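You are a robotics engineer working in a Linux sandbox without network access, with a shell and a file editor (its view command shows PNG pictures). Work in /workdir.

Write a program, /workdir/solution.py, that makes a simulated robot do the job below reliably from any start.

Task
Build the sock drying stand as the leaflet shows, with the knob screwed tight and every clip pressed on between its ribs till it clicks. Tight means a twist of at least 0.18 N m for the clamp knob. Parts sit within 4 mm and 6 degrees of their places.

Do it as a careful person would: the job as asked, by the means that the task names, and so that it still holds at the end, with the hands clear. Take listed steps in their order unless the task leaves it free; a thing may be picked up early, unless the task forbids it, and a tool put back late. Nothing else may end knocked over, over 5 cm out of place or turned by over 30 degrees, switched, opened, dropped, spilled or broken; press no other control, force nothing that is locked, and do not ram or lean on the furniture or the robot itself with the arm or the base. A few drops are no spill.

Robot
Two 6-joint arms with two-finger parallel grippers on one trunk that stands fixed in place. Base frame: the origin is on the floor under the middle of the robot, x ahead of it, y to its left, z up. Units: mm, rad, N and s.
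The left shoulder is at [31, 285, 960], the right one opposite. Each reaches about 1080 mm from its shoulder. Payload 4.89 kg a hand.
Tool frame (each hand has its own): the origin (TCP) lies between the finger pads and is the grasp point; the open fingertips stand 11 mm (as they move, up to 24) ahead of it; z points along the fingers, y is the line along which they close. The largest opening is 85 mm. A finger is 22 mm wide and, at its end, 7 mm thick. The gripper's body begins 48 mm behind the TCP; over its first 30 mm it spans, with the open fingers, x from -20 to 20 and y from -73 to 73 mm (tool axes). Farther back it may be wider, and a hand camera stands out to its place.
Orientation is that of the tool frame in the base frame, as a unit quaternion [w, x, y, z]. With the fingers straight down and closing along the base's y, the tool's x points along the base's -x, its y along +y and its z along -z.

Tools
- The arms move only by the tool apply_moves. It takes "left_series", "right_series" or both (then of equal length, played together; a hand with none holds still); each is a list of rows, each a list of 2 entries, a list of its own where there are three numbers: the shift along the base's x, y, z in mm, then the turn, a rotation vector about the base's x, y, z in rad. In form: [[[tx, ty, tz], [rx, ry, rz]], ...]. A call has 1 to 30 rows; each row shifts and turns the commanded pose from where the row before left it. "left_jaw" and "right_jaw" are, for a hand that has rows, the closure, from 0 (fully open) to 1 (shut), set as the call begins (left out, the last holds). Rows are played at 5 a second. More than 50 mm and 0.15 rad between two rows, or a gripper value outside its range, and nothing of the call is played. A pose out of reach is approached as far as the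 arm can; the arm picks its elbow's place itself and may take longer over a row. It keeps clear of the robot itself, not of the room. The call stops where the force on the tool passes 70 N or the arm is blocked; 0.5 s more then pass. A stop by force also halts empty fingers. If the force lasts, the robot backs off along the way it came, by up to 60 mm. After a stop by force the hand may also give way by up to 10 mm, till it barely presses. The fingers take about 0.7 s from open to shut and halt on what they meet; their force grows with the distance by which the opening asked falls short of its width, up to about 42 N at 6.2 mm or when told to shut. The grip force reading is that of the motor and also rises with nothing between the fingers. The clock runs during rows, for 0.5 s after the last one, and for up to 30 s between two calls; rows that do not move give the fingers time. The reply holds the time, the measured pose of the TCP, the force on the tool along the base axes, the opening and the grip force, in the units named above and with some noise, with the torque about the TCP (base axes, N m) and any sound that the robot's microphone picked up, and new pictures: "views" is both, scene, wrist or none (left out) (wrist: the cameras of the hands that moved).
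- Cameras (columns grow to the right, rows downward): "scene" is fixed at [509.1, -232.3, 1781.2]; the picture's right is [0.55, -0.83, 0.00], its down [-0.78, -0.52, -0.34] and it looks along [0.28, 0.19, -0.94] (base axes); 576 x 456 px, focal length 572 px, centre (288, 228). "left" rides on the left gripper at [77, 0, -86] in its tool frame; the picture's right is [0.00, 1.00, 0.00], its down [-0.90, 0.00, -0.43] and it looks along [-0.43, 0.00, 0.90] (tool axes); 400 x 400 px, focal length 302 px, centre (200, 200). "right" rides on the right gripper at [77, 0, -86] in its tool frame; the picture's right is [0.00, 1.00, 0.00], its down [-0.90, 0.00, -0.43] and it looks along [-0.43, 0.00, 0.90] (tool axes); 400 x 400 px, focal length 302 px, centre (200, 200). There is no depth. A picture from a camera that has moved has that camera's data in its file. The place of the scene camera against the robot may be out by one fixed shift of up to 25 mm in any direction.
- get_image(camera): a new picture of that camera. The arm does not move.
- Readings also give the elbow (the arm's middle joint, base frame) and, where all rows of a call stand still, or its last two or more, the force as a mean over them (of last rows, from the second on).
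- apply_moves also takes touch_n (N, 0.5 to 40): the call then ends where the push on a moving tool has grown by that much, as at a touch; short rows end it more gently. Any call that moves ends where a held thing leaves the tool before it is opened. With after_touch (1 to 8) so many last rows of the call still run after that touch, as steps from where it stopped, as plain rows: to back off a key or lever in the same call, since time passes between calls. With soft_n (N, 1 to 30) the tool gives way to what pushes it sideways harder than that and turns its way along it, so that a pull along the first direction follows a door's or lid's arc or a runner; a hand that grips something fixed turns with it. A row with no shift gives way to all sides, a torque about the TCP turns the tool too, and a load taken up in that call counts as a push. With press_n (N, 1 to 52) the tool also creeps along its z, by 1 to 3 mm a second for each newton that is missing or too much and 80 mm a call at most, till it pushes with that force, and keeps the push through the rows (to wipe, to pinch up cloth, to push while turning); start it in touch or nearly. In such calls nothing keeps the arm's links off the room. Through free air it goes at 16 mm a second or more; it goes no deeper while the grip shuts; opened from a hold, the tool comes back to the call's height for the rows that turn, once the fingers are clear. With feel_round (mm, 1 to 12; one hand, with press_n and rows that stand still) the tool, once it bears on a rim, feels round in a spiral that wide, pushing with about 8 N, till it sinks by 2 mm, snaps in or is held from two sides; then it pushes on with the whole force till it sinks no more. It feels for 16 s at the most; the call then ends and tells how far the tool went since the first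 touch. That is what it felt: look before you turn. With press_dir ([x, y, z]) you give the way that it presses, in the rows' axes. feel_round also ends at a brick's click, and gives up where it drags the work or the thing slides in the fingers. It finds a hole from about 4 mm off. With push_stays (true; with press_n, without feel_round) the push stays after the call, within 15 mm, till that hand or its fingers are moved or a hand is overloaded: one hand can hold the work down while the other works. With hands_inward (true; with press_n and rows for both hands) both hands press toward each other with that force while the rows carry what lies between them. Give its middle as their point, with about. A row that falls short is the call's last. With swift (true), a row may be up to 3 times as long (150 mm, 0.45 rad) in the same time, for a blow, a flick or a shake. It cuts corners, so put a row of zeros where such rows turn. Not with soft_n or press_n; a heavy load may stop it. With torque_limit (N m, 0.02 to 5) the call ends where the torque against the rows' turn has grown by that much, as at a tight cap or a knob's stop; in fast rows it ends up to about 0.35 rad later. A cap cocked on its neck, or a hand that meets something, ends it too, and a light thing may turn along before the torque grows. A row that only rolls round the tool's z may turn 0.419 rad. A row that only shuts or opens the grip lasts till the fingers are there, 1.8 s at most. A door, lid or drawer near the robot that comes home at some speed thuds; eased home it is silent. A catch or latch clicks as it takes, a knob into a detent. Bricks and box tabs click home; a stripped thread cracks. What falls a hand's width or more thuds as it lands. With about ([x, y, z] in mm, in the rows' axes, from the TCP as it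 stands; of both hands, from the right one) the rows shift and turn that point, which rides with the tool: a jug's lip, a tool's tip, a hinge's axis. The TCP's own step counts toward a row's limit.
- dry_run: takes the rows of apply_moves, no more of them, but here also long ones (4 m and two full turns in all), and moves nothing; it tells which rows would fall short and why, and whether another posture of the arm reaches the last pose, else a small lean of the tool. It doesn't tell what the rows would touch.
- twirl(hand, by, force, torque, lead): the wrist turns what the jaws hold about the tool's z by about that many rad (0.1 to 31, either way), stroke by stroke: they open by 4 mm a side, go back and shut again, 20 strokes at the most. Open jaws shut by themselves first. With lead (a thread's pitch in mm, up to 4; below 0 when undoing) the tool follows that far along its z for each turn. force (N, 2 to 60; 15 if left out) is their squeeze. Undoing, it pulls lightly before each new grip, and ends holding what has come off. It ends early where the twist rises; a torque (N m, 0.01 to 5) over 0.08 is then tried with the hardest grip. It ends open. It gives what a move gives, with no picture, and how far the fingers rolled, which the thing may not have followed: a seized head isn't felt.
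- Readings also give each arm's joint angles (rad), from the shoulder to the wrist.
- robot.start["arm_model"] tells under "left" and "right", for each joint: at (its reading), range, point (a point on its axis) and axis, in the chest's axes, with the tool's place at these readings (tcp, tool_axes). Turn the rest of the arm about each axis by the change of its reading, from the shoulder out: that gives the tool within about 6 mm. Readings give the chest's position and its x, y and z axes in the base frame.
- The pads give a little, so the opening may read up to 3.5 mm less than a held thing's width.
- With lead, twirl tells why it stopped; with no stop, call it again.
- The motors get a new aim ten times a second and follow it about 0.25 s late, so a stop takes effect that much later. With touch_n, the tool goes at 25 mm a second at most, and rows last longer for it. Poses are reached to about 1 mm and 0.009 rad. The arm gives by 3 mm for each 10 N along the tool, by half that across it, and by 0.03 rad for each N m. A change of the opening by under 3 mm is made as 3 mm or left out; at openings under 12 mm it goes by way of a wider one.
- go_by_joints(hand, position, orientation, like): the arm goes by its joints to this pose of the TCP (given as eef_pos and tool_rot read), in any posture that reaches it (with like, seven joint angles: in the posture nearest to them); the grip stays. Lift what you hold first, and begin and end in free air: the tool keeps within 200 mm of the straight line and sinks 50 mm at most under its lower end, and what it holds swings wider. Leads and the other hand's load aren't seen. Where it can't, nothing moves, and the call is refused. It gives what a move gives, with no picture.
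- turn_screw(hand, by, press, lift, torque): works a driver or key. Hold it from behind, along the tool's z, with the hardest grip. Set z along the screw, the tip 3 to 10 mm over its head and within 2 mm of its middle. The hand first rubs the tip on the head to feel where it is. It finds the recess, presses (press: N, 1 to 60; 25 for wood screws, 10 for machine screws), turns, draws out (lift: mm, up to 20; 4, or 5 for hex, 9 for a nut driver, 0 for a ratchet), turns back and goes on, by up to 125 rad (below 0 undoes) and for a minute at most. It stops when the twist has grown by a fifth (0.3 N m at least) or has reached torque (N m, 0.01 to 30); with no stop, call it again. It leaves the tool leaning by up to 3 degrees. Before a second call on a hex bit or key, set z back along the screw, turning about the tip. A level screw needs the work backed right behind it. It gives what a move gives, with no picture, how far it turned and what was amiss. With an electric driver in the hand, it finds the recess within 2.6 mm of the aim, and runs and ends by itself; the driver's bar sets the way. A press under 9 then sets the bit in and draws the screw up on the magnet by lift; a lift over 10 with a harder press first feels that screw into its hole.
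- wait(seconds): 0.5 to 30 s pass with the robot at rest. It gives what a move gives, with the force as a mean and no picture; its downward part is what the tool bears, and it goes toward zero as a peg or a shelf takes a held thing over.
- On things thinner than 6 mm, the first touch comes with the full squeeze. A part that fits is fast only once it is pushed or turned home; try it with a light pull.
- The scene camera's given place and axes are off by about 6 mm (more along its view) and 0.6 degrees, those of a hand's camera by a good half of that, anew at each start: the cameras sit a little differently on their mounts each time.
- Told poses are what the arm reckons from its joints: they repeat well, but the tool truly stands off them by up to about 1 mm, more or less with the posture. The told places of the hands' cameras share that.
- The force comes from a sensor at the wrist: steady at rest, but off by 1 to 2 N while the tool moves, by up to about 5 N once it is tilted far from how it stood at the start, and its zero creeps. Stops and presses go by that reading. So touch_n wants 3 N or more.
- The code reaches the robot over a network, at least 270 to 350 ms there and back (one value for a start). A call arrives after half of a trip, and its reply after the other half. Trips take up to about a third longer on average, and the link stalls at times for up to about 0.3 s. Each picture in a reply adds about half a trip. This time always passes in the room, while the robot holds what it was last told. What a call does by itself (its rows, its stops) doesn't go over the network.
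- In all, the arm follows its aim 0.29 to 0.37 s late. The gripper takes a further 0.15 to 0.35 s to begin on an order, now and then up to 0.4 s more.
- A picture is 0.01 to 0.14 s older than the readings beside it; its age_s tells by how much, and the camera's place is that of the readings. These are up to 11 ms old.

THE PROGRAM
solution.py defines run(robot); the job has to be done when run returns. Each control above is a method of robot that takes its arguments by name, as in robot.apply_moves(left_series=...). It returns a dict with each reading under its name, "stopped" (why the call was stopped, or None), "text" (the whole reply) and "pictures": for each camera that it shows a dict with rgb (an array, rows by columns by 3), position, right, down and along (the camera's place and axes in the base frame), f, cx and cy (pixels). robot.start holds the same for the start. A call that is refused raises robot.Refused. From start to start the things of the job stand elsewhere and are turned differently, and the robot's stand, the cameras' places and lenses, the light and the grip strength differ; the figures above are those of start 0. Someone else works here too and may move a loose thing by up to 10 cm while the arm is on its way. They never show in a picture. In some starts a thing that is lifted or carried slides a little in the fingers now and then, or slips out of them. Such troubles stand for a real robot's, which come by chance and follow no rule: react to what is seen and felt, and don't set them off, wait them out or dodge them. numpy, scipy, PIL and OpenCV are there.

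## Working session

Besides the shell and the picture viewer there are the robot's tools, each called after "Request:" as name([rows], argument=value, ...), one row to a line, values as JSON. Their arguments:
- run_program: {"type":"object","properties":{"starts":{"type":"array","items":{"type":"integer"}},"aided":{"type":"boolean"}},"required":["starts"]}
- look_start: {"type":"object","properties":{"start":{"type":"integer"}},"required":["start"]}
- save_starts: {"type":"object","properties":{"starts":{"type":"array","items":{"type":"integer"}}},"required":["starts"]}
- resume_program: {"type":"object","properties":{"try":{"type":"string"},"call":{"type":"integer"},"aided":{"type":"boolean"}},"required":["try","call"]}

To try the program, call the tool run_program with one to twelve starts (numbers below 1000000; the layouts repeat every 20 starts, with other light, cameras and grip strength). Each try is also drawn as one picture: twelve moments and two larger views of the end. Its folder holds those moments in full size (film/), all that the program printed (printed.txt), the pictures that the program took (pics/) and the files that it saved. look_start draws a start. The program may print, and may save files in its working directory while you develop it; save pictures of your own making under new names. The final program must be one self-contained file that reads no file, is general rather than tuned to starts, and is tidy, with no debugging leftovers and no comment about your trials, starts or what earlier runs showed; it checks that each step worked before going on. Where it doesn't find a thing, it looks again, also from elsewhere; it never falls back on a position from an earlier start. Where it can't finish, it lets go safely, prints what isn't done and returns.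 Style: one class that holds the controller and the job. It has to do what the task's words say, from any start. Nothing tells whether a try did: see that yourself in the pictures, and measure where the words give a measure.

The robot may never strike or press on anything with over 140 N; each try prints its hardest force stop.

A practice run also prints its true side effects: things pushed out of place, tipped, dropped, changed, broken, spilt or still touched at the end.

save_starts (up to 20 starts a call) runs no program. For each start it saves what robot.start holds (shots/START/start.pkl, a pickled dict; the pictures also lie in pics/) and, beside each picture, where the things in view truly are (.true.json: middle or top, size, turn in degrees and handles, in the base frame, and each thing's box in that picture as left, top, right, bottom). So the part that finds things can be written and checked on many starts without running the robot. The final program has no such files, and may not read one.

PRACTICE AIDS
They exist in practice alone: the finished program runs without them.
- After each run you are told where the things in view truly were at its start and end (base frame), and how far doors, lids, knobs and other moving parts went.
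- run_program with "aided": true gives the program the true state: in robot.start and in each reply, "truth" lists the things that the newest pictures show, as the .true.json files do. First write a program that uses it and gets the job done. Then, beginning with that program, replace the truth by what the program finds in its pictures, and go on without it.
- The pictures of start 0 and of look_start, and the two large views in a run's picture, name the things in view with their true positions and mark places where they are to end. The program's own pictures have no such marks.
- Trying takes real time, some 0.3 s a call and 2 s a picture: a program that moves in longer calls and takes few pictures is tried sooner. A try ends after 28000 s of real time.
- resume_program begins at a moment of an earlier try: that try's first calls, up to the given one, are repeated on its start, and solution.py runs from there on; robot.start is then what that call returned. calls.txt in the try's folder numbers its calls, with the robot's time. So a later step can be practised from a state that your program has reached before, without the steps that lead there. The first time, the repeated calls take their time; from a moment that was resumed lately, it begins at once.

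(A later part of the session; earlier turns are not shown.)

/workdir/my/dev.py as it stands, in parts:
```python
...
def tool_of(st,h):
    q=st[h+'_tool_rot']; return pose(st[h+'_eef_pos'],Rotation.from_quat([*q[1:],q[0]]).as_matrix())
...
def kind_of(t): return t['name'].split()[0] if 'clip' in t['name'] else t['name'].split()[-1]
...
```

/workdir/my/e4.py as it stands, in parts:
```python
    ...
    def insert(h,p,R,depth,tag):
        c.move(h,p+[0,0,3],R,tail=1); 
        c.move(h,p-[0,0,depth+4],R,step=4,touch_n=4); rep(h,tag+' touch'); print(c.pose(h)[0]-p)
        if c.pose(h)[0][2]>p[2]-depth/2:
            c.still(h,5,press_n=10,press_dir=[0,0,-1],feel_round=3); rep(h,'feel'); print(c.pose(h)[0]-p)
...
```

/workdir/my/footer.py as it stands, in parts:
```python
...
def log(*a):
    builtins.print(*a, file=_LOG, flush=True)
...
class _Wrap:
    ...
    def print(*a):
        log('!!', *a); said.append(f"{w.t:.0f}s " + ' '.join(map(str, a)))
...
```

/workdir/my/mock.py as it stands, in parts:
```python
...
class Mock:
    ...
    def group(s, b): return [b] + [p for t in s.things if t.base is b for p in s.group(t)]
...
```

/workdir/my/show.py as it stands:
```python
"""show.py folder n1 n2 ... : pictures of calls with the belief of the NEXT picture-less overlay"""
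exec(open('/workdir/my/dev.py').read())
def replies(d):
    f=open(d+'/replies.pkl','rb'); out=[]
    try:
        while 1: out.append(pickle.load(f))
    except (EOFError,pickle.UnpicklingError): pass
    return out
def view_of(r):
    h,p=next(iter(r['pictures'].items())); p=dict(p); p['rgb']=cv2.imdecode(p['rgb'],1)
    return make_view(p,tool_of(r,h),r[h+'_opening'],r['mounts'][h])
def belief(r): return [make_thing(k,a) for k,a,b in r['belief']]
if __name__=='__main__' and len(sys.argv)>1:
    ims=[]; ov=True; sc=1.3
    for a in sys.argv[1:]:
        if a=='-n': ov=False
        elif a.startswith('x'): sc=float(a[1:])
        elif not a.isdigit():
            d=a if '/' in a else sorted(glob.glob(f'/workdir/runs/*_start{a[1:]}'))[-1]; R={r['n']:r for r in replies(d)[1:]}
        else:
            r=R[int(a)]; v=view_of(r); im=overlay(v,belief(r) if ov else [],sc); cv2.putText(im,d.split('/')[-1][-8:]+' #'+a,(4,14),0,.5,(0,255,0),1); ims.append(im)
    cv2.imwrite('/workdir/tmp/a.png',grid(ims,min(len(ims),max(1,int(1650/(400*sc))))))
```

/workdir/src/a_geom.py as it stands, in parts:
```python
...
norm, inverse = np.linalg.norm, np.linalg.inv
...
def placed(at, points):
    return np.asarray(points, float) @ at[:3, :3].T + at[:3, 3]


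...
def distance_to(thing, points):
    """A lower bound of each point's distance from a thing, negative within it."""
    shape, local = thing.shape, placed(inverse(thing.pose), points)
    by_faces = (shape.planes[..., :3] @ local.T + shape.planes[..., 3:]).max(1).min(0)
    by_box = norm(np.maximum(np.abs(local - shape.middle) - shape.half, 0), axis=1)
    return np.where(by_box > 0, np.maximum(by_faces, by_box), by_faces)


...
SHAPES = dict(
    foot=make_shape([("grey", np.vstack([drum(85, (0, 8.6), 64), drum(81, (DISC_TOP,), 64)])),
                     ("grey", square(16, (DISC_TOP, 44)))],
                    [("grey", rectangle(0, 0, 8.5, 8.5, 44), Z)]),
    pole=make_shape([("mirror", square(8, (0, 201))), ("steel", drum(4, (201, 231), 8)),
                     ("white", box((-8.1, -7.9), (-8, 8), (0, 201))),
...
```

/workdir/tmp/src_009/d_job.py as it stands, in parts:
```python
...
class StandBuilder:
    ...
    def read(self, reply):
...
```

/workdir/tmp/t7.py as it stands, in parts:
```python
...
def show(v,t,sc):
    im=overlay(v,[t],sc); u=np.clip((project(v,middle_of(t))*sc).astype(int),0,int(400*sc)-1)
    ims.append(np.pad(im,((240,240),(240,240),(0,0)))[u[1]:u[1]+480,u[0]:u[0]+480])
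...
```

View /workdir/tmp/a.png

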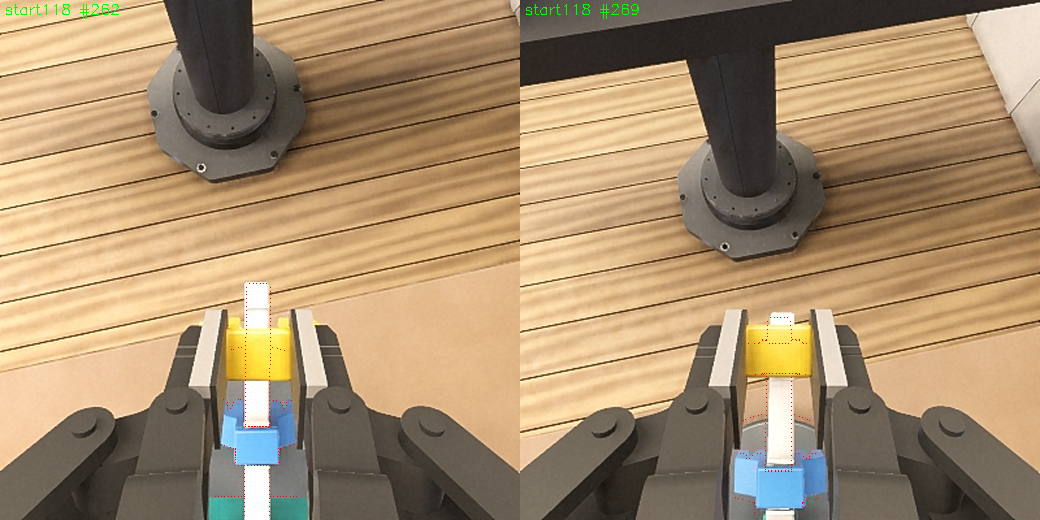

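```bash
cd /workdir; cat > tmp/slid.py <<'E'
import pickle,glob,re,sys,numpy as np
sys.path.insert(0,'/workdir')
exec(open('src/a_geom.py').read())
def load(d):
    f=open(d+'/replies.pkl','rb'); out=[pickle.load(f)]
    while 1:
        try: out.append(pickle.load(f))
        except EOFError: return out
rows=[]
for d in sorted(glob.glob(f'runs/{sys.argv[1]}_start*')):
    rs=load(d); L=open(d+'/log.txt').read().split('\n'); fresh=False
    for i,l in enumerate(L):
        if l.startswith('take '): fresh=True
        m=re.match(r'\s+see_held (\w+)@\[(.*?)\] -> (\w+) err\[(.*?)\] yaw(\S+) tilt(\S+)',l)
        if not m or not fresh: continue
        fresh=False
        n=int(re.match(r'\s+#(\d+)',L[i-1]).group(1)); r=rs[n]; kind=m.group(1)
        h='left' if 'left_series' in r['args'] else 'right'
        w,x,y,z=r[h+'_tool_rot']; Rt=Rotation.from_quat([x,y,z,w]).as_matrix(); p=np.array(r[h+'_eef_pos'])
        b=min([b for b in r['belief'] if b[0]==kind and not b[2]],key=lambda b:norm(placed(b[1],SHAPES[kind].middle)-p))
        mid=placed(b[1],SHAPES[kind].middle if kind!='arm' else (62,0,-1.5))
        T=r['truth']; T=T['things'] if isinstance(T,dict) else T
        c=[t for t in T if dict(arm='stand arm').get(kind,kind) in t['name']]
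        t=min(c,key=lambda t:norm(mid-t['centre']))
        e=(t['centre']-mid)@Rt; e2=-np.array(eval(m.group(4)))@Rt
        tb=np.degrees(np.arccos(np.clip(b[1][2,2],-1,1)))
        rows.append((kind,d[-3:],n,e,e2,tb,t['tilt'],m.group(6),m.group(3)))
for kind in 'pole hub arm knob blue yellow'.split():
    R=[r for r in rows if r[0]==kind]
    E=np.array([r[3] for r in R]); E2=np.array([r[4] for r in R])
    print(kind,len(R),'before med',np.median(E,0).round(1),'mad',(1.48*np.median(abs(E-np.median(E,0)),0)).round(1),'after med',np.median(E2,0).round(1),'mad',(1.48*np.median(abs(E2-np.median(E2,0)),0)).round(1))
    for r in R:
        if abs(r[5]-r[6])>2.5 or norm(r[3][[0,2]])>3 or norm(r[4][[0,2]])>3: print('   ',r[1],r[2],'before',r[3].round(1),'after',r[4].round(1),f'tilt {r[5]:.0f} -> {r[7]}',r[8])
E
python3 tmp/slid.py 009
```

```text
pole 51 before med [-188.3 -213.3   -0.5] mad [ 42.1 190.5  41.5] after med [0.2 0.  0.1] mad [0.8 0.5 0.9]
    100 28 before [-216.1 -326.8   48.3] after [0.1 0.5 0.1] tilt 90 -> 1/1 True
    100 51 before [-198.  -247.1  -33.7] after [-0.2 -0.1  0.2] tilt 90 -> 1/1 True
    100 74 before [-200.1 -249.1  -36.2] after [-0.7  0.   0.4] tilt 90 -> 0/0 True
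    101 19 before [-207.  -305.    27.5] after [-0.4  0.7  0.1] tilt 90 -> 0/1 True
    101 42 before [-369.9   64.9  311.9] after [-2.2  0.2 -2.2] tilt 90 -> 3/0 True
    101 71 before [-335.6   83.6  243.8] after [ 0.5  0.7 -1.1] tilt 90 -> 3/1 True
    101 100 before [-332.2  100.8  241.8] after [-1.   0.1 -1.5] tilt 90 -> 0/0 False
    101 127 before [-311.1  120.4  207.8] after [-0.6 -0.2 -1.4] tilt 90 -> 0/0 True
    104 29 before [-196.3 -419.9   13.8] after [ 1.1 -0.1  0.8] tilt 90 -> 0/0 True
    104 52 before [-189.3 -244.2   -2.2] after [0.5 0.8 0.4] tilt 90 -> 0/0 True
    104 75 before [-190.7 -243.    -2.4] after [ 0.7 -0.2  0.7] tilt 90 -> 1/1 True
    104 98 before [-189.4 -243.4   -0.6] after [ 0.7 -0.5  0.3] tilt 90 -> 0/1 True
    104 121 before [-179.3 -278.8  -21.1] after [ 0.8 -0.2  0.5] tilt 90 -> 0/0 True
    104 144 before [-307.1   52.8  203.8] after [ 2.9  0.2 -4.1] tilt 90 -> 3/0 True
    104 167 before [-348.   54.  120.] after [0.1 0.  5.7] tilt 90 -> 0/1 True
    108 69 before [-182.4 -414.8  -19.2] after [-0.8 -0.5 -0.1] tilt 90 -> 0/0 True
    108 93 before [-30.    9.3  72.2] after [-1.4 -0.7  0.2] tilt 0 -> 0/0 True
    108 116 before [-408.8   76.4  171.3] after [-1.2 -0.2  0.3] tilt 90 -> 0/0 True
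    108 139 before [-350.6   74.9  269.3] after [-1.5  0.5 -0.5] tilt 90 -> 0/0 True
    110 82 before [  5.4 -41.2   8. ] after [-0.4  0.5  0.8] tilt 1 -> 0/0 True
    111 30 before [-208.2 -273.5   25.8] after [-0.3 -1.  -0.1] tilt 90 -> 0/0 True
    111 53 before [-182.3 -309.2  -19.8] after [-0.6 -0.8  0.6] tilt 90 -> 1/1 True
    111 76 before [-181.5 -310.9  -15. ] after [-0.  -0.5 -0.4] tilt 90 -> 0/1 True
    113 33 before [-214.  -342.    42.1] after [ 2.1 -0.1 -2.7] tilt 90 -> 1/0 True
    115 19 before [-209.4 -301.1   32.5] after [0.1 1.1 0.5] tilt 90 -> 0/0 True
    115 42 before [-187.8 -235.7   -4.2] after [0.4 0.7 0.7] tilt 90 -> 0/0 True
    115 65 before [-188.4 -235.3   -3.7] after [0.2 0.6 0.7] tilt 90 -> 0/0 True
    115 89 before [-28.7  13.1  70.7] after [ 1.2  0.4 -0.3] tilt 0 -> 0/0 False
    115 112 before [-159.9 -241.6  -52.4] after [-0.2  0.7  0.7] tilt 90 -> 0/0 True
    115 135 before [-188.3 -236.    -5.2] after [ 0.2  0.9 -0.3] tilt 90 -> 0/0 True
    115 158 before [-188.2 -235.7   -5.5] after [-3.6  0.2  1.3] tilt 90 -> 2/1 True
    116 19 before [-192.9 -286.6   13.3] after [ 1.   0.4 -3.5] tilt 90 -> 1/0 True
    116 42 before [-175.6 -249.1  -28.2] after [ 0.7 -0.4 -0.3] tilt 90 -> 0/0 True
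    117 71 before [ 10.4 -41.6  -0.4] after [ 0.6  0.  -0.9] tilt 0 -> 0/0 True
    117 94 before [ -80.7 -213.3 -195.4] after [ 0.1 -0.3 -0.9] tilt 90 -> 1/0 True
    117 124 before [ 42.4 118.2 -72.2] after [-0.1 -0.5 -0.7] tilt 90 -> 90/90 True
    117 131 before [-272.8  -28.3  140.1] after [ 0.6  0.2 -0.6] tilt 90 -> 0/0 False
    117 160 before [-262.6  -99.5  121.2] after [ 0.2 -0.3 -0.2] tilt 90 -> 0/1 False
    117 181 before [ 54.8 151.4 -77. ] after [21.8 -1.4  2. ] tilt 90 -> 85/95 True
    117 189 before [ -11.6 -211.8 -195.2] after [18.6  0.4 13.8] tilt 90 -> 2/180 True
    119 19 before [ 12.5 -43.2  -0.1] after [ 0.5 -0.5  0.3] tilt 1 -> 0/0 True
    119 42 before [-183.4 -235.7  -12.6] after [0.4 0.3 1. ] tilt 90 -> 0/0 True
    119 65 before [-183.7 -238.   -12. ] after [0.1 0.  0.4] tilt 90 -> 0/1 True
    119 94 before [ 18.  119.8 -71.3] after [-0.1 -0.3 -0. ] tilt 90 -> 89/90 True
    119 101 before [-265.7  -56.1  127.8] after [ 1.2 -0.4 -3.5] tilt 90 -> 1/0 True
    119 135 before [-180.5   97.5 -129. ] after [ 1.5  0.3 -0.2] tilt 90 -> 87/86 True
    119 148 before [-189.8 -280.3   -6.4] after [ 2.1  0.3 -3.8] tilt 90 -> 2/0 True
hub 12 before med [ -52.8  -16.3 -221.4] mad [251.5 256.  100.1] after med [ 0.9  0.  -0.5] mad [0.5 0.8 0.6]
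    100 12 before [-235.6  -99.9  -64.6] after [ 1.5 -0.2 -0.9] tilt 0 -> 1/1 True
    100 89 before [-268.7 -231.2 -197.2] after [-1.  -2.5 -0.5] tilt 0 -> 0/1 True
    104 187 before [ -40.4 -316.  -279.6] after [1.3 2.  0.5] tilt 0 -> 0/1 True
    108 16 before [ -74.6 -315.1  -69.1] after [ 0.4 -0.8 -1.7] tilt 0 -> 1/1 True
    110 97 before [ -65.3  253.2 -245.6] after [ 1.2  0.4 -1. ] tilt 0 -> 1/2 True
    111 89 before [ 104.3   -4.8 -298.4] after [ 0.9 -0.7 -0.7] tilt 0 -> 0/0 True
    113 12 before [190.4 249.8 -70.8] after [ 0.9  0.4 -0.1] tilt 0 -> 0/0 True
    113 47 before [-296.3   47.8 -260.9] after [ 1.1  0.7 -0.1] tilt 0 -> 0/0 True
    116 52 before [ 336.7  -27.7 -262. ] after [ 0.9 -1.8 -0.4] tilt 0 -> 0/1 True
    117 12 before [  4.4 116.7 -71.8] after [ 1.4 -0.4 -1.6] tilt 0 -> 1/1 True
    118 12 before [345.4  14.6 -68.2] after [ 0.5  0.3 -0.3] tilt 0 -> 0/1 True
    118 36 before [ -96.2 -229.3 -261.6] after [ 0.8  0.2 -0.6] tilt 0 -> 1/1 True
arm 45 before med [-0.5 -0.7 -0. ] mad [37.  61.1 33.3] after med [-0.2 -0.1 -0.1] mad [1.1 0.7 0.8]
    100 107 before [-21.5  10.   -4.2] after [ 0.6 -0.5 -1.8] tilt 81 -> 45/45 True
    100 114 before [ 167.5  -43.6 -133.5] after [-2.4 -0.1  0.6] tilt 45 -> 1/0 True
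    100 123 before [ 1.5 -0.3 -3.5] after [ 0.9  1.  -0.1] tilt 9 -> 68/68 False
    100 130 before [  22.2 -189.   121.3] after [ 0.1  0.8 -0.1] tilt 68 -> 0/1 True
    100 144 before [ 59.3 243.5 -56.3] after [-1.2 -0.6  0.1] tilt 9 -> 9/9 True
    100 151 before [ -34.8   78.3 -150.6] after [0.2 0.  0.1] tilt 9 -> 4/5 True
    100 158 before [  24.6  267.5 -107.8] after [-1.4 -2.8  2.4] tilt 4 -> 1/0 True
    104 216 before [ -39.3 -159.   -79.6] after [0.1 0.4 0.3] tilt 45 -> 0/0 True
    104 230 before [  28.3  155.8 -147. ] after [1.4 1.1 0.7] tilt 90 -> 45/45 True
    104 238 before [-54.5 -42.    6.1] after [ 0.7  1.6 -2.5] tilt 7 -> 1/0 True
    110 122 before [ -80.9 -113.9  121.8] after [-3.   1.1  2.3] tilt 45 -> 4/5 True
    110 137 before [201.4 -32.9 -32.1] after [-1.9  1.1  1.5] tilt 90 -> 45/44 True
    110 144 before [  26.5 -178.     8.2] after [ 0.6  0.2 -2.6] tilt 45 -> 2/1 True
    110 153 before [-221.1 -182.4    1.4] after [-0.6  0.1  1.2] tilt 90 -> 68/68 False
    110 160 before [-19.2 177.8 120.2] after [-2.4 -1.1 -3.2] tilt 68 -> 1/0 True
    111 114 before [  0.5  14.7 -27.6] after [-0.1 -1.1  0.1] tilt 67 -> 45/45 True
    111 122 before [ 1.1 -0.8  0.7] after [ 1.  -2.  -6.1] tilt 0 -> 3/1 True
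    111 131 before [ 61.5 108.1 107. ] after [ 0.4 -0.8 -0.1] tilt 90 -> 45/46 True
    111 138 before [173.8 -76.  212.8] after [-2.  -1.6 -0.8] tilt 45 -> 1/0 True
    111 147 before [-151.    53.4  -54.7] after [-0.6 -0.8  0.6] tilt 90 -> 45/45 True
    111 154 before [ -39.1 -174.    10.3] after [-0.6  0.1 -0.3] tilt 45 -> 0/1 True
    111 165 before [-250.  -249.9   78.4] after [-0.4  0.3  0.2] tilt 90 -> 68/68 False
    111 172 before [-190.   -26.4  120.2] after [ 1.6 -0.3 -1.7] tilt 68 -> 0/1 True
    113 63 before [-151.8   91.2  -24.5] after [ 0.9 -0.4  0.5] tilt 0 -> 0/0 True
    113 71 before [  20.5 -288.   -14.6] after [-0.7 -0.2  0.1] tilt 90 -> 45/45 True
    113 78 before [ -53.6 -269.3    7.4] after [ 0.1 -0.  -0.5] tilt 45 -> 0/0 True
    116 69 before [ 2.4  1.9 -1.9] after [-1.  -0.3  0.3] tilt 90 -> 45/45 True
    116 76 before [ 158.2  -38.8 -134.8] after [-1.9 -0.5 -0.8] tilt 45 -> 0/0 True
    116 92 before [-19.2   8.6  26. ] after [ 1.7 -0.1 -3.2] tilt 63 -> 45/45 True
    116 99 before [ -35.  -162.2  -78.9] after [-0.6 -0.4  0.2] tilt 45 -> 0/0 True
    116 108 before [-158.5  223.4   48. ] after [-0.5 -0.2  0.9] tilt 90 -> 45/45 True
    116 116 before [-3.3 15.2 22.4] after [-0.2 -1.5 -4.3] tilt 2 -> 4/0 True
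    118 70 before [ 3.7 -0.8 -1. ] after [-1.5  0.4  0.3] tilt 90 -> 0/0 False
    118 78 before [-97.  135.1 -40.4] after [-0.7  0.5 -1.1] tilt 90 -> 45/46 True
    118 86 before [-16.3  38.9   0.2] after [-2.5  0.5 -0.7] tilt 7 -> 0/1 True
knob 7 before med [-125.3   56.8 -262.3] mad [ 82.8 289.3  66. ] after med [-0.8 -0.2  0. ] mad [2.1 1.  0.1]
    100 166 before [-117.6  281.  -264.1] after [-0.8  0.8  0.1] tilt 0 -> 0/0 True
    100 188 before [-448.6   56.8 -148.9] after [-2.5 -0.2  0.4] tilt 0 -> 0/1 True
    110 168 before [-125.3  217.7 -306.9] after [-0.6  0.5 -0.3] tilt 0 -> 0/0 True
    111 180 before [ 190.1 -164.1 -322.6] after [ 0.7 -1.   0. ] tilt 0 -> 0/0 True
    116 124 before [-181.2 -138.6 -222.2] after [-1.2 -1.3  0. ] tilt 0 -> 0/0 True
    117 26 before [436.4 113.2 -74.5] after [ 1.2 -0.5 -0.2] tilt 0 -> 0/1 True
    118 94 before [-167.3 -190.6 -262.3] after [-2.2  0.5  0.1] tilt 0 -> 1/1 True
blue 33 before med [-0.3  0.7  0. ] mad [25.7 20.3  2.5] after med [ 0.3 -0.  -0.1] mad [1.5 0.9 0.7]
    100 251 before [ 63.8  91.1 -16.9] after [-3.1  0.2 -0.3] tilt 0 -> 1/1 True
    100 259 before [ -38.2 -142.7    9.2] after [ 1.1 -0.2 -0. ] tilt 0 -> 0/0 True
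    100 267 before [-40.8  13.  -72. ] after [-0.6  0.5 -0.8] tilt 90 -> 90/90 True
    100 275 before [  17.1  254.  -237. ] after [ 0.3  0.3 -0.1] tilt 90 -> 0/2 True
    110 13 before [-47.8 -49.5  81.6] after [-1.5  0.1  0.8] tilt 90 -> 5/1 True
    110 216 before [ 1.1 -0.9 -0.3] after [-3.4 -0.6  1.1] tilt 90 -> 0/0 True
    110 286 before [-179.1   52.3 -305. ] after [-0.8  0.1 -0.3] tilt 0 -> 0/0 True
    110 310 before [  -4.3 -101.6 -172.3] after [-0.6 -0.9 -0.1] tilt 90 -> 0/1 True
    110 318 before [-275.4   29.8 -110.1] after [-1.5  0.7  0.1] tilt 0 -> 1/0 True
    110 347 before [-281.7   14.4 -108.5] after [-1.9  1.2  1.1] tilt 0 -> 0/0 True
    111 16 before [1.5 0.7 0.1] after [ 3.7 -0.  -4.1] tilt 0 -> 90/91 True
    111 222 before [-51.3  28.4   5.8] after [ 1.5 -1.1  0.4] tilt 0 -> 0/0 True
    116 177 before [-221.1  -56.6  -51.9] after [ 3.1 -0.9 -2.9] tilt 0 -> 1/0 True
    116 200 before [0.2 0.2 0.6] after [ 3.5 -2.  -1. ] tilt 0 -> 18/113 True
    116 218 before [-131.6  -40.9   59. ] after [ 0.9  0.4 -1.5] tilt 90 -> 3/1 True
    116 228 before [ 267.9 -242.8  -48.4] after [ 0.5  0.2 -0.3] tilt 90 -> 62/62 False
    116 235 before [109.6 171.9  93.6] after [ 1.2  2.  -0.1] tilt 63 -> 0/4 False
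    117 19 before [-97.   35.9   0.5] after [ 0.4 -1.1 -0.9] tilt 0 -> 1/0 True
    118 161 before [-126.   -14.4    0.2] after [-0.4  1.6 -0. ] tilt 0 -> 0/0 True
    118 177 before [ -62.2  136.9 -171.5] after [-1.1  1.4  0.3] tilt 0 -> 0/0 True
    119 174 before [168.2 -14.  -44.5] after [ 0.9  0.5 -0. ] tilt 0 -> 0/0 True
yellow 20 before med [ 0.8 -0.8  0.2] mad [37. 39. 23.] after med [-0.4 -0.2  0. ] mad [2.  0.9 0.7]
    100 293 before [-48.4 -26.2  13.7] after [-2.5 -0.7  1. ] tilt 0 -> 1/0 True
    100 302 before [ 13.1 177.   13.4] after [-1.2 -3.  -0.1] tilt 0 -> 1/0 True
    100 311 before [  -5.  -162.   -71.8] after [ 1.  -0.9 -0.3] tilt 90 -> 92/90 True
    100 323 before [  22.3  237.1 -241.6] after [ 0.4  0.8 -1.2] tilt 90 -> 2/3 True
    110 383 before [1.4 1.1 0.4] after [ 1.7 -1.2 -3.9] tilt 90 -> 1/0 True
    110 401 before [  62.9 -197.2   17.3] after [-1.7 -2.2  0.5] tilt 90 -> 90/90 True
    110 409 before [110.6 -16.8  42.9] after [-3.1 -1.1  2.2] tilt 4 -> 1/0 True
    116 259 before [105.1 -18.6  19. ] after [-2.5 -1.  -0.2] tilt 0 -> 0/0 True
    116 269 before [ 29.3  70.6 -72. ] after [-0.9 -1.3 -0. ] tilt 90 -> 90/89 True
    116 276 before [-152.6   26.5   87.8] after [-0.6 -0.2  0.8] tilt 90 -> 1/2 True
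    116 285 before [ 250.4  115.  -138.8] after [-0.9 -0.1 -0.1] tilt 90 -> 90/90 True
    116 293 before [-268.2   51.7  -71.4] after [-2.5 -0.1  1. ] tilt 90 -> 2/1 True
    117 56 before [-3.2 -1.1  0.5] after [ 2.5 -0.6  0.2] tilt 0 -> 90/90 True
    118 186 before [  54.  -110.8  -13.8] after [-0.2  1.4 -0.3] tilt 0 -> 2/0 True
    118 195 before [0.3 3.  0.2] after [ 2.3  0.6 -3.4] tilt 90 -> 0/0 True
    118 262 before [-88.6 -67.6 -30.5] after [ 5.2 -0.2  3.5] tilt 0 -> 12/0 True
```

```bash
cd /workdir; cat my/cases.py; cat my/score.py; wc -l my/mock.py; cat my/all.sh
```

```text
"""cases.py RUN: pictures with the things whose belief agrees with the truth -> tmp/casesRUN.pkl"""
exec(open('/workdir/my/show.py').read().split("if __name__")[0])
def mid(t): return middle_of(t) if t.kind!='arm' else placed(t.pose,(62,0,-1.5))
out=[]
for d in sorted(glob.glob(f'runs/{sys.argv[1]}_*')):
    R=[r for r in replies(d)[1:] if r['pictures']]
    if len(R)<8: continue
    for i,r in enumerate(R):
        T=r.get('truth'); T=T['things'] if isinstance(T,dict) else T
        if not T: continue
        good=[];bad=[]
        for t in T:
            k=kind_of(t)
            c=[(b,bb[2]) for rr in R[i:i+2]+R[6:7] for b,bb in zip(belief(rr),rr['belief']) if b.kind==k and norm(mid(b)-t['centre'])<4.5 and abs(np.degrees(np.arccos(np.clip(b.pose[2,2],-1,1)))-t['tilt'])<4]
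            if c:
                b,base=min(c,key=lambda b:norm(mid(b[0])-t['centre'])); good.append((k,b.pose,base,t))
            else: bad.append(t)
        h=next(iter(r['pictures']))
        rr={k:r[k] for k in ('pictures','n',h+'_eef_pos',h+'_tool_rot',h+'_opening')}; rr['mounts']=R[max(i,7)]['mounts']
        out.append(dict(start=d.split('start')[-1],r=rr,good=good,bad=bad,fixed=[(k,a) for k,a,b in R[max(i,6)]['belief'] if k in('leaflet','batten')]))
pickle.dump(out,open(f'tmp/cases{sys.argv[1]}.pkl','wb')); print(len(out))
"""score.py RUN [find]: share of the fits of things that are truly there; with find, how find() does"""
exec(open('/workdir/my/show.py').read().split("if __name__")[0])
import collections, multiprocessing
def mid(t): return middle_of(t) if t.kind!='arm' else placed(t.pose,(62,0,-1.5))
C=[c for run in sys.argv[1].split(',') for c in pickle.load(open(f'tmp/cases{run}.pkl','rb'))]
def work(j):
    c=C[j]; r=c['r']; v=view_of(r); out=[]
    things=[make_thing(k,a) for k,a,b,t in c['good']]; fixed=[make_thing(k,a) for k,a in c['fixed'] if k=='leaflet' or not any(t.kind==k for t in things)]
    if 'find' in sys.argv:
        if r[next(iter(r['pictures']))+'_opening']<84 or j%2: return out
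        for t in [g[3] for g in c['good']]+c['bad']:
            k=kind_of(t); m=np.array(t['centre'])
            if k not in RESTS or t['foot_top_z'][0]>770 or k=='pole' and t['tilt']<45: continue
            px=project(v,m)
            if abs(px[0]-200)>110 or not 70<px[1]<230 or norm(v.eye-m)>450 or (k in('foot','batten') and r['n']<7): continue
            oth=[x for x in things if norm(mid(x)-m)>6]+[f for f in fixed if f.kind!=k]
            f=find([v],k,oth,1,m,60)
            ok=f and norm(mid(f[0])-m)<6 and abs(np.degrees(np.arccos(np.clip(f[0].pose[2,2],-1,1)))-t['tilt'])<6
            out.append((k,'ok' if ok else 'wrong' if f else 'none',c['start'],r['n'],t['centre'],t['tilt']))
        return out
    for th,(k,a,base,t) in zip(things,c['good']):
        m=middle_of(th)
        if norm(v.eye-m)>300 or np.abs(project(v,m)-v.centre).max()>140: continue
        res=fit(v,[th],[v.gripper]+without(things,th)+fixed,(2,2,1.5,.01,.01,.03))
        where='built' if base else 'held' if t['foot_top_z'][0]>775 else 'lying'
        if res.count>25: out.append((k+' '+where,res.share,res.weakest,c['start'],r['n'],res.count))
    return out
with multiprocessing.Pool(2) as p: O=[o for os_ in p.map(work,range(len(C)),8) for o in os_]
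G=collections.defaultdict(list)
for o in O: G[o[0]].append(o)
for k in sorted(G):
    if 'find' in sys.argv:
        print(k,collections.Counter(o[1] for o in G[k]),[f'{o[2]}#{o[3]}{o[1][0]}' for o in G[k] if o[1]!='ok'][:16])
    else:
        s=np.array([o[1] for o in G[k]]); w=np.array([o[2] for o in G[k]]); low=sorted(G[k],key=lambda o:o[1])[:6]
        print(f'{k:13s} n{len(s):4d} share p2 {np.percentile(s,2):.2f} p10 {np.percentile(s,10):.2f} med {np.median(s):.2f} fail {((s<.6)|(w<.3)).mean():.3f}',' '.join(f'{o[3]}#{o[4]}:{o[1]:.2f}' for o in low))
176 my/mock.py
#!/bin/bash
# all.sh layouts... : two mock processes
export OPENBLAS_NUM_THREADS=1; cd /workdir
printf '%s\n' "$@" | xargs -P2 -n1 python3 my/mock.py 2>&1 | grep -v 'setbacks;\|^ *$' | cut -c1-${W:-420}
```

```bash
cd /workdir; cat my/mock.py; sed -n 1,30p my/show.py
```

```text
"""Offline kinematic stand-in for the simulator: python3 my/mock.py layout[:seed] ... (env P=trouble rate)"""
import os, sys
exec(open('/workdir/my/dev.py').read())
exec(open('/workdir/my/footer.py').read())
RGB = dict(grey=(100, 104, 108), tan=(205, 178, 130), teal=(85, 195, 195), white=(240, 240, 240), blue=(95, 150, 230),
           yellow=(225, 195, 60), dark=(35, 35, 37), mirror=(130, 115, 100), steel=(160, 160, 165))
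FACES = {}
def faces_of(shape):
    if id(shape) not in FACES:
        out = []
        for pts, col in zip(np.split(shape.corners, shape.splits), shape.colours):
            eq = ConvexHull(pts).equations; eq = eq[np.unique(eq.round(3) + 0.0, axis=0, return_index=True)[1]]
            for e in eq: out.append((pts[np.abs(pts @ e[:3] + e[3]) < 1e-2], e, col, 1))
        E = shape.edges; idx = np.nonzero(E.rim)[0]; loop = []
        for i in idx:
            loop.append(E.a[i])
            if np.allclose(E.b[i], loop[0]):
                e = E.first[i].copy(); e[3] -= .05; out.append((np.array(loop) + .05 * e[:3], e, E.colour[i], .3)); loop = []
        FACES[id(shape)] = out, shape
    return FACES[id(shape)][0]
def render(eye, axes, things):
    N = 800; v = Record(eye=eye, axes=axes, focal=603.2, centre=np.array([399.5, 399.5]))
    img = np.empty((N, N, 3), np.uint8); img[:] = (159, 136, 116); zb = np.zeros((N, N), np.float32)
    for t in things:
        e0 = placed(inverse(t.pose), eye)
        for pts, e, col, k in faces_of(t.shape):
            d = e[:3] @ e0 + e[3]
            if d <= 0: continue
            w = placed(t.pose, pts)
            if ((w - eye) @ axes[2]).max() < 6: continue
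            px = np.clip(project(v, w), -4000, 4000); lo = np.maximum(px.min(0).astype(int) - 1, 0); hi = np.minimum(px.max(0).astype(int) + 2, N)
            if (hi <= lo).any(): continue
            m = np.zeros((hi[1] - lo[1], hi[0] - lo[0]), np.uint8)
            hull = cv2.convexHull(((px - lo) * 16).round().astype(np.int32)); cv2.fillConvexPoly(m, hull, 1, shift=4)
            n = t.pose[:3, :3] @ e[:3]; nc = axes @ n
            iz = -(nc[0] * (np.arange(lo[0], hi[0], dtype=np.float32) - 399.5)[None] / 603.2 + nc[1] * (np.arange(lo[1], hi[1], dtype=np.float32) - 399.5)[:, None] / 603.2 + nc[2]) / d
            roi = np.s_[lo[1]:hi[1], lo[0]:hi[0]]; m = (m > 0) & (iz > zb[roi]); zb[roi][m] = iz[m]
            if col == 'white' and t.shape is SHAPES['pole'] and n[2] < .8: col = 'mirror'
            img[roi][m] = np.array(RGB[col]) * k * (.78 + .2 * n[2] + .08 * n[0] + .04 * n[1])
    img = cv2.resize(img, (400, 400), interpolation=cv2.INTER_AREA)
    return np.clip(cv2.GaussianBlur(img, (0, 0), .6) + NOISE, 0, 255).astype(np.uint8)
NOISE = np.random.default_rng(0).normal(0, 2, (400, 400, 3))
NAMES = dict(foot='stand foot', pole='square pole', hub='arm hub', arm='stand arm', knob='clamp knob', blue='blue sock clip', yellow='yellow sock clip')
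class Mock:
    class Refused(Exception): pass
    def __init__(s, layout, seed, p):
        s.rng = np.random.default_rng(seed + 1000 * layout); s.p = p
        st = pickle.load(open(f'/workdir/shots/{layout}/start.pkl', 'rb')); s.start = st
        s.things = [make_thing(k, at.copy()) for k, at in LAY[layout]]
        s.arms = [make_arm(st, h) for h in HANDS]; s.t = 0; s.events = []; s.screw = 0
        for a in s.arms:
            a.tool = tool_of(st, a.name); a.opening = 85.; a.mount = s.rng.normal(0, 2, 3); a.joints = solve(a, a.tool)
            a.limits = np.delete(st['arm_model'][a.name]['range'], 2, 0)
    def ev(s, m): s.events.append(f'{s.t:.0f}s {m}'); log('    ** mock:', m)
    def group(s, b): return [b] + [p for t in s.things if t.base is b for p in s.group(t)]
    def scatter(s, part, centre, radius, rests=None):
        for k in range(300):
            at = part.pose
            if rests:
                ways = RESTS[part.kind]; w = np.array([1 if x.usual else .15 for x in ways]); at = pose(rotation=s.rng.uniform(0, 7) * Z) @ ways[s.rng.choice(len(ways), p=w / w.sum())].poses[0]
            else:
                at = shifted(at, (0, 0, TABLE - placed(at, part.shape.corners)[:, 2].min())) if part.kind != 'arm' or at[2, 2] < .995 else pose(rotation=heading_of(at) * Z) @ RESTS['arm'][2].poses[0]
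            a = s.rng.uniform(0, 7); r = radius * s.rng.uniform(.5, 1) + k / 3
            at = shifted(at, (centre + r * np.array([np.cos(a), np.sin(a), 0]) - placed(at, part.shape.middle)) * (1, 1, 0))
            pts = placed(at, part_points(part.kind))
            if pts[:, 0].min() > 620 and min(apart(pts.mean(0), x.base) for x in s.arms) < 1040 and min(distance_to(t, pts).min() for t in without(s.things, part)) > 4: part.pose = at; return
    def seat_for(s, part, at, tol):
        if part.kind not in SEATS: return None
        W = SEATS[part.kind]
        for b in s.things:
            if b.kind == W.base and (b.base or b.kind == 'foot'):
                for pl in W.poses:
                    g = b.pose @ pl; rel = inverse(g) @ at
                    if part.kind == 'hub' and rel[2, 2] < -.9: continue
                    ang = norm(turn_between(np.eye(4), rel)[:2]) if part.kind == 'knob' else norm(turn_between(np.eye(4), rel))
                    if apart(rel[:3, 3], 0) < tol and ang < .08 and -12 < rel[2, 3] < W.entry + 10: return b, g, rel
    def hits(s, a, tool, joints):
        o = without(s.arms, a)[0]; sp = body(a, joints, a.opening); nh = len(hand_spheres(85))
        for t in s.things:
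            if t is not a.part and clearance(sp, [t], None, 0)[0] < -1.5: return f'hand-{t.kind}'
        if clearance(sp * (1, 1, 1, .9), [])[0] < -.5: return 'hand-table'
        if clearance(sp, [], body(o, o.joints, o.opening)[0])[0] < -2: return 'hand-hand'
        if a.part and a.part is not o.part:
            at = tool @ a.rel; pts = placed(at, part_points(a.part.kind)); S = s.seat_for(a.part, at, 1.2)
            if pts[:, 2].min() < TABLE - 1: return 'part-table'
            if S: return 'seated' if S[2][2, 3] < (-THREAD if s.screw else 0) - .5 else None
            for t in s.things:
                if t is not a.part and distance_to(t, pts).min() < -1: return f'{a.part.kind}-{t.kind}'
    def jaw(s, a, want):
        s.t += .7 * abs(want - a.opening) / 85 + .3
        if want > a.opening:
            part, a.part, a.opening = a.part, None, want
            if part and not any(x.part is part for x in s.arms) and not part.base:
                S = s.seat_for(part, part.pose, 1.5)
                if S and (part.kind not in ('blue', 'yellow') or a.clicked): part.base, part.pose = S[0], S[1]
                elif min(placed(part.pose, part.shape.corners)[:, 2]) > TABLE + 4: s.ev('DROP ' + part.kind); s.scatter(part, middle_of(part), 40, True)
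            return
        if a.part: return
        for op in np.arange(a.opening, want, -.5):
            tip = fingertip(op); pad = box((-10, -5, 0, 5, 10), (op / 2,), tip - np.array([1, 4, 9, 15, 25, 35]))
            for t in s.things:
                if norm(middle_of(t) - a.tool[:3, 3]) > t.shape.radius + 60: continue
                d = [distance_to(t, placed(a.tool, pad * (1, k, 1))).min() for k in (1, -1)]
                if d[0] + d[1] < .2 and max(d) < 6:
                    if t.kind == 'arm' and not t.base:
                        y = a.tool[:3, 1]; ax = max([k * t.pose[:3, i] for i in range(3) for k in (1, -1)], key=lambda v: v @ y); c = placed(a.tool, (tip - 5) * Z)
                        if ax @ y < .995: t.pose = pose(c, np.cross(ax, y)) @ pose(-c) @ t.pose; break
                    if not t.base and t.kind != 'foot' and not any(x.part is t for x in s.arms): t.pose = shifted(t.pose, a.tool[:3, 1] * (d[0] - d[1]) / 2)
                    a.part, a.rel, a.opening = t, inverse(a.tool) @ t.pose, op - .5 if t.kind != 'knob' or op > 44 else 34
                    a.slip = s.t + s.rng.uniform(1.5, 8) if s.rng.random() < s.p and not t.base and t.kind != 'foot' else 1e9
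                    return
        a.opening = want
    def apply_moves(s, views='none', touch_n=None, press_n=None, feel_round=None, press_dir=None, torque_limit=None, **k):
        a = s.arms['right_series' in k]; rows = np.array(k[a.name + '_series'], float); stopped = None; text = ''; s.t += .85
        if not 1 <= len(rows) <= 30 or norm(rows[:, 0], axis=1).max() > 50: raise s.Refused('rows')
        if a.name + '_jaw' in k: s.jaw(a, 85 * (1 - k[a.name + '_jaw']))
        if not a.part and len(rows) > 4 and not touch_n and s.rng.random() < s.p / 2:
            end = a.tool[:3, 3] + rows[:, 0].sum(0); c = [t for t in s.things if t.kind in SEATS and not t.base and norm(middle_of(t) - end) < 130 and not any(x.part is t for x in s.arms)]
            if c: t = min(c, key=lambda t: norm(middle_of(t) - end)); s.scatter(t, middle_of(t), 100); s.ev('moved ' + t.kind)
        cmd = a.tool
        for sh, ro in rows:
            roll = norm(np.cross(ro, cmd[:3, 2])) < .003
            if norm(ro) > (.419 if roll else .15): raise s.Refused('turn')
            n = 1 + int(norm(sh) / (1 if touch_n else 12))
            for _ in range(n):
                cmd = pose(cmd[:3, 3] + sh / n, turn(ro / n) @ cmd[:3, :3]); j = solve(a, cmd); s.t += max(.2, norm(sh) / 25 if touch_n else 0) / n
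                if np.isnan(j[0]): s.ev('out of reach'); continue
                h = s.hits(a, cmd, j) if not (a.part and a.part.base) else None
                if h and a.opening < 1 and h[5:] in SEATS:
                    tip = placed(cmd, 22 * Z); t = min([t for t in s.things if t.kind == h[5:]], key=lambda t: distance_to(t, [tip])[0])
                    if not t.base:
                        d = sh / n * (1, 1, 0) * 1.2; r = (tip - middle_of(t)) * (1, 1, 0); c2 = (t.shape.radius * .55) ** 2; w = np.cross(r, d) / (c2 + r @ r); m = middle_of(t)
                        t.pose = pose(m + d - np.cross(w, r), w) @ pose(-m) @ t.pose; h = None
                if h and not s.hits(a, a.tool, a.joints):
                    if not touch_n or h.startswith('hand'): s.ev('HIT ' + h)
                    stopped = 'force ' + h; break
                a.tool, a.joints = cmd, j
                if a.part and a.part.base:
                    s.screw += -ro[2] / n; a.part.pose = a.part.base.pose @ pose((223.5 - s.screw * .197) * Z, -s.screw * Z)
                    if s.screw > 38 and ro[2] < -1e-3: s.screw = 38; stopped = 'torque'; a.part.pose = a.part.base.pose @ pose(216 * Z); break
                elif a.part:
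                    a.part.pose = a.tool @ a.rel
                    if a.part.kind == 'foot': a.part.pose = pose(a.part.pose[:3, 3] * (1, 1, 0) + TABLE * Z, heading_of(a.part.pose) * Z)
                    if s.t > a.slip and not any(x.part is a.part for x in without(s.arms, a)):
                        if s.rng.random() < .5:
                            a.rel = pose((s.rng.normal(0, 2), 0, s.rng.normal(0, 2)), s.rng.normal(0, .06) * Y) @ a.rel; a.slip = 1e9; s.ev('slid')
                        else:
                            s.ev('slip ' + a.part.kind); s.scatter(a.part, middle_of(a.part), 40, True); a.part = None; a.opening = 0; stopped = 'the held thing left the tool'; break
            if stopped: break
        if press_n and a.part:
            S = s.seat_for(a.part, a.part.pose, 4 if feel_round else 1.2); s.t += 9 if feel_round else 1
            if feel_round: s.ev('feel')
            if S:
                a.tool = shifted(a.tool, S[1][:3, 3] - a.part.pose[:3, 3]); a.joints = solve(a, a.tool); a.part.pose = a.tool @ a.rel
                a.clicked = a.part.kind in ('blue', 'yellow'); text = 'heard: snap' * a.clicked
        r = dict(time_s=s.t, stopped=stopped, text=text, pictures={})
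        for x in s.arms:
            q = Rotation.from_matrix(x.tool[:3, :3]).as_quat(); n = x.name
            r.update({n + '_eef_pos': x.tool[:3, 3].round(1).tolist(), n + '_tool_rot': [q[3], *q[:3]], n + '_joint angles': np.insert(x.joints, 2, 0).tolist(), n + '_opening': round(x.opening, 1),
                      n + '_contact_force': [0, 0, 0], n + '_wrist_torque': [0, 0, .3 * (stopped == 'torque')], n + '_grasp_force': 0})
        if views == 'wrist':
            axes = np.array([[0, 1, 0], [-.9028, 0, -.43], [-.43, 0, .9028]]) @ a.tool[:3, :3].T; eye = placed(a.tool, (77, 0, -86)); s.t += .2
            rgb = render(eye + a.tool[:3, :3] @ a.mount, axes, s.things + [Record(shape=gripper_shape(round(x.opening)), pose=x.tool) for x in s.arms])
            r['pictures'][a.name] = dict(rgb=rgb, position=eye, right=axes[0], down=axes[1], along=axes[2], f=301.6, cx=200, cy=200)
            r['truth'] = [dict(name=NAMES[t.kind], centre=(middle_of(t) if t.kind != 'arm' else placed(t.pose, (62, 0, -1.5))).round(1), yaw=round(describe(t)[0]), tilt=round(describe(t)[1])) for t in s.things if t.kind in NAMES]
        return r
LAY = pickle.load(open('/workdir/my/layouts.pkl', 'rb'))
mount_error = lambda v, me=mount_error: (next(a.mount for a in M.arms if norm(a.tool[:3, 3] - v.gripper.pose[:3, 3]) == min(norm(b.tool[:3, 3] - v.gripper.pose[:3, 3]) for b in M.arms)) if 0 else M.arms[int(v.gripper.pose[1, 3] < 0)].mount + M.rng.normal(0, .2, 3), .9)
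if __name__ == '__main__':
    for arg in sys.argv[1:]:
        lay, seed = (list(map(int, arg.split(':'))) + [0])[:2]
        d = f'/workdir/tmp/m{lay}_{seed}'; os.makedirs(d, exist_ok=True)
        M = Mock(lay, seed, float(os.environ.get('P', 0))); t0 = time.time()
        job, said = run(M, d)
        n = sum(bool(t.base) for t in M.things)
        builtins.print(f'== {arg}: built {n}/15 screw {M.screw:.0f} sim {M.t:.0f}s wall {time.time()-t0:.0f}s', '; '.join(M.events)[:400], '\n     ', ' '.join(said[:-1]).replace('Setback: ', '')[:600], flush=True)
"""show.py folder n1 n2 ... : pictures of calls with the belief of the NEXT picture-less overlay"""
exec(open('/workdir/my/dev.py').read())
def replies(d):
    f=open(d+'/replies.pkl','rb'); out=[]
    try:
        while 1: out.append(pickle.load(f))
    except (EOFError,pickle.UnpicklingError): pass
    return out
def view_of(r):
    h,p=next(iter(r['pictures'].items())); p=dict(p); p['rgb']=cv2.imdecode(p['rgb'],1)
    return make_view(p,tool_of(r,h),r[h+'_opening'],r['mounts'][h])
def belief(r): return [make_thing(k,a) for k,a,b in r['belief']]
if __name__=='__main__' and len(sys.argv)>1:
    ims=[]; ov=True; sc=1.3
    for a in sys.argv[1:]:
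        if a=='-n': ov=False
        elif a.startswith('x'): sc=float(a[1:])
        elif not a.isdigit():
            d=a if '/' in a else sorted(glob.glob(f'/workdir/runs/*_start{a[1:]}'))[-1]; R={r['n']:r for r in replies(d)[1:]}
        else:
            r=R[int(a)]; v=view_of(r); im=overlay(v,belief(r) if ov else [],sc); cv2.putText(im,d.split('/')[-1][-8:]+' #'+a,(4,14),0,.5,(0,255,0),1); ims.append(im)
    cv2.imwrite('/workdir/tmp/a.png',grid(ims,min(len(ims),max(1,int(1650/(400*sc))))))
```

```bash
cd /workdir; cat > my/held.py <<'E'
"""held.py RUNS: cases of see_held (in-hand pose before, truth) -> tmp/held.pkl"""
exec(open('/workdir/my/show.py').read().split("if __name__")[0])
import re
out=[]
for d in sorted(x for run in sys.argv[1].split(',') for x in glob.glob(f'runs/{run}_start*')):
    rs=replies(d); L=open(d+'/log.txt').read().split('\n'); fresh=False
    for i,l in enumerate(L):
        if l.startswith('take '): fresh=True
        m=re.match(r'\s+see_held (\w+)@',l)
        if not m or not fresh or not re.match(r'\s+#(\d+)',L[i-1]): continue
        fresh=False
        n=int(re.match(r'\s+#(\d+)',L[i-1]).group(1)); r=rs[n]; kind=m.group(1)
        h=next(iter(r['pictures'])); prev=tool_of(rs[n-1],h); tool=tool_of(r,h)
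        B=belief(r); part=min([b for b,bb in zip(B,r['belief']) if b.kind==kind and not bb[2]],key=lambda b:distance_to(b,[placed(prev,20*Z)])[0])
        part.pose=tool@inverse(prev)@part.pose
        T=r['truth']; T=T['things'] if isinstance(T,dict) else T
        mid=placed(part.pose,SHAPES[kind].middle if kind!='arm' else (62,0,-1.5))
        t=min([t for t in T if kind_of(t)==kind],key=lambda t:norm(mid-t['centre']))
        rr={k:r[k] for k in ('pictures','n',h+'_eef_pos',h+'_tool_rot',h+'_opening','mounts')}
        out.append(dict(start=d.split('start')[-1],r=rr,kind=kind,pose=part.pose,others=[(b.kind,b.pose) for b in B if b is not part],t=t,tool=tool))
pickle.dump(out,open('tmp/held.pkl','wb'))
for kind in 'pole hub arm knob blue yellow'.split():
    C=[c for c in out if c['kind']==kind]
    E=np.array([(c['t']['centre']-placed(c['pose'],SHAPES[kind].middle if kind!='arm' else (62,0,-1.5)))@c['tool'][:3,:3] for c in C])
    D=np.array([c['t']['tilt']-np.degrees(np.arccos(np.clip(c['pose'][2,2],-1,1))) for c in C])
    print(kind,len(C),'med',np.median(E,0).round(1),'mad',(1.48*np.median(abs(E-np.median(E,0)),0)).round(1),' '.join(f"{c['start']}#{c['r']['n']}:{e.round().astype(int)}{d:+.0f}deg".replace('  ',' ') for c,e,d in zip(C,E,D) if norm(e[[0,2]])>3.2 or abs(d)>2.5))
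E
python3 my/held.py 009
```

```text
pole 51 med [0.5 0.1 0.3] mad [1.2 0.6 0.7] 104#167:[1 0 6]+1deg 116#19:[3 1 3]-1deg 117#181:[21 0 -5]+5deg 117#189:[17 -1 17]+179deg 119#135:[ 2 0 -7]-5deg
hub 12 med [0.4 0.1 0.1] mad [0.8 0.5 0.4] 100#12:[1 0 6]+1deg 110#97:[1 0 6]+2deg
arm 45 med [-0.1  0.1 -0. ] mad [0.9 0.5 0.6] 100#107:[ 5 0 -2]-0deg 110#122:[0 0 2]+5deg 110#144:[-3 0 -2]+1deg
knob 7 med [-0.5  0.5 -0.2] mad [2.2 0.4 0.3] 
blue 33 med [0.4 0.2 0.2] mad [1.1 0.8 0.5] 110#216:[-3 0 1]-0deg 116#200:[4 0 7]+112deg 116#235:[1 2 0]+4deg
yellow 20 med [-0.6 -0.   0. ] mad [1.3 0.5 0.6] 100#302:[-3 -1 2]-0deg 100#323:[0 0 0]+3deg 110#372:[-3 0 -1]+0deg 116#259:[-3 -1 5]-0deg 116#293:[-1 0 -3]+1deg
```

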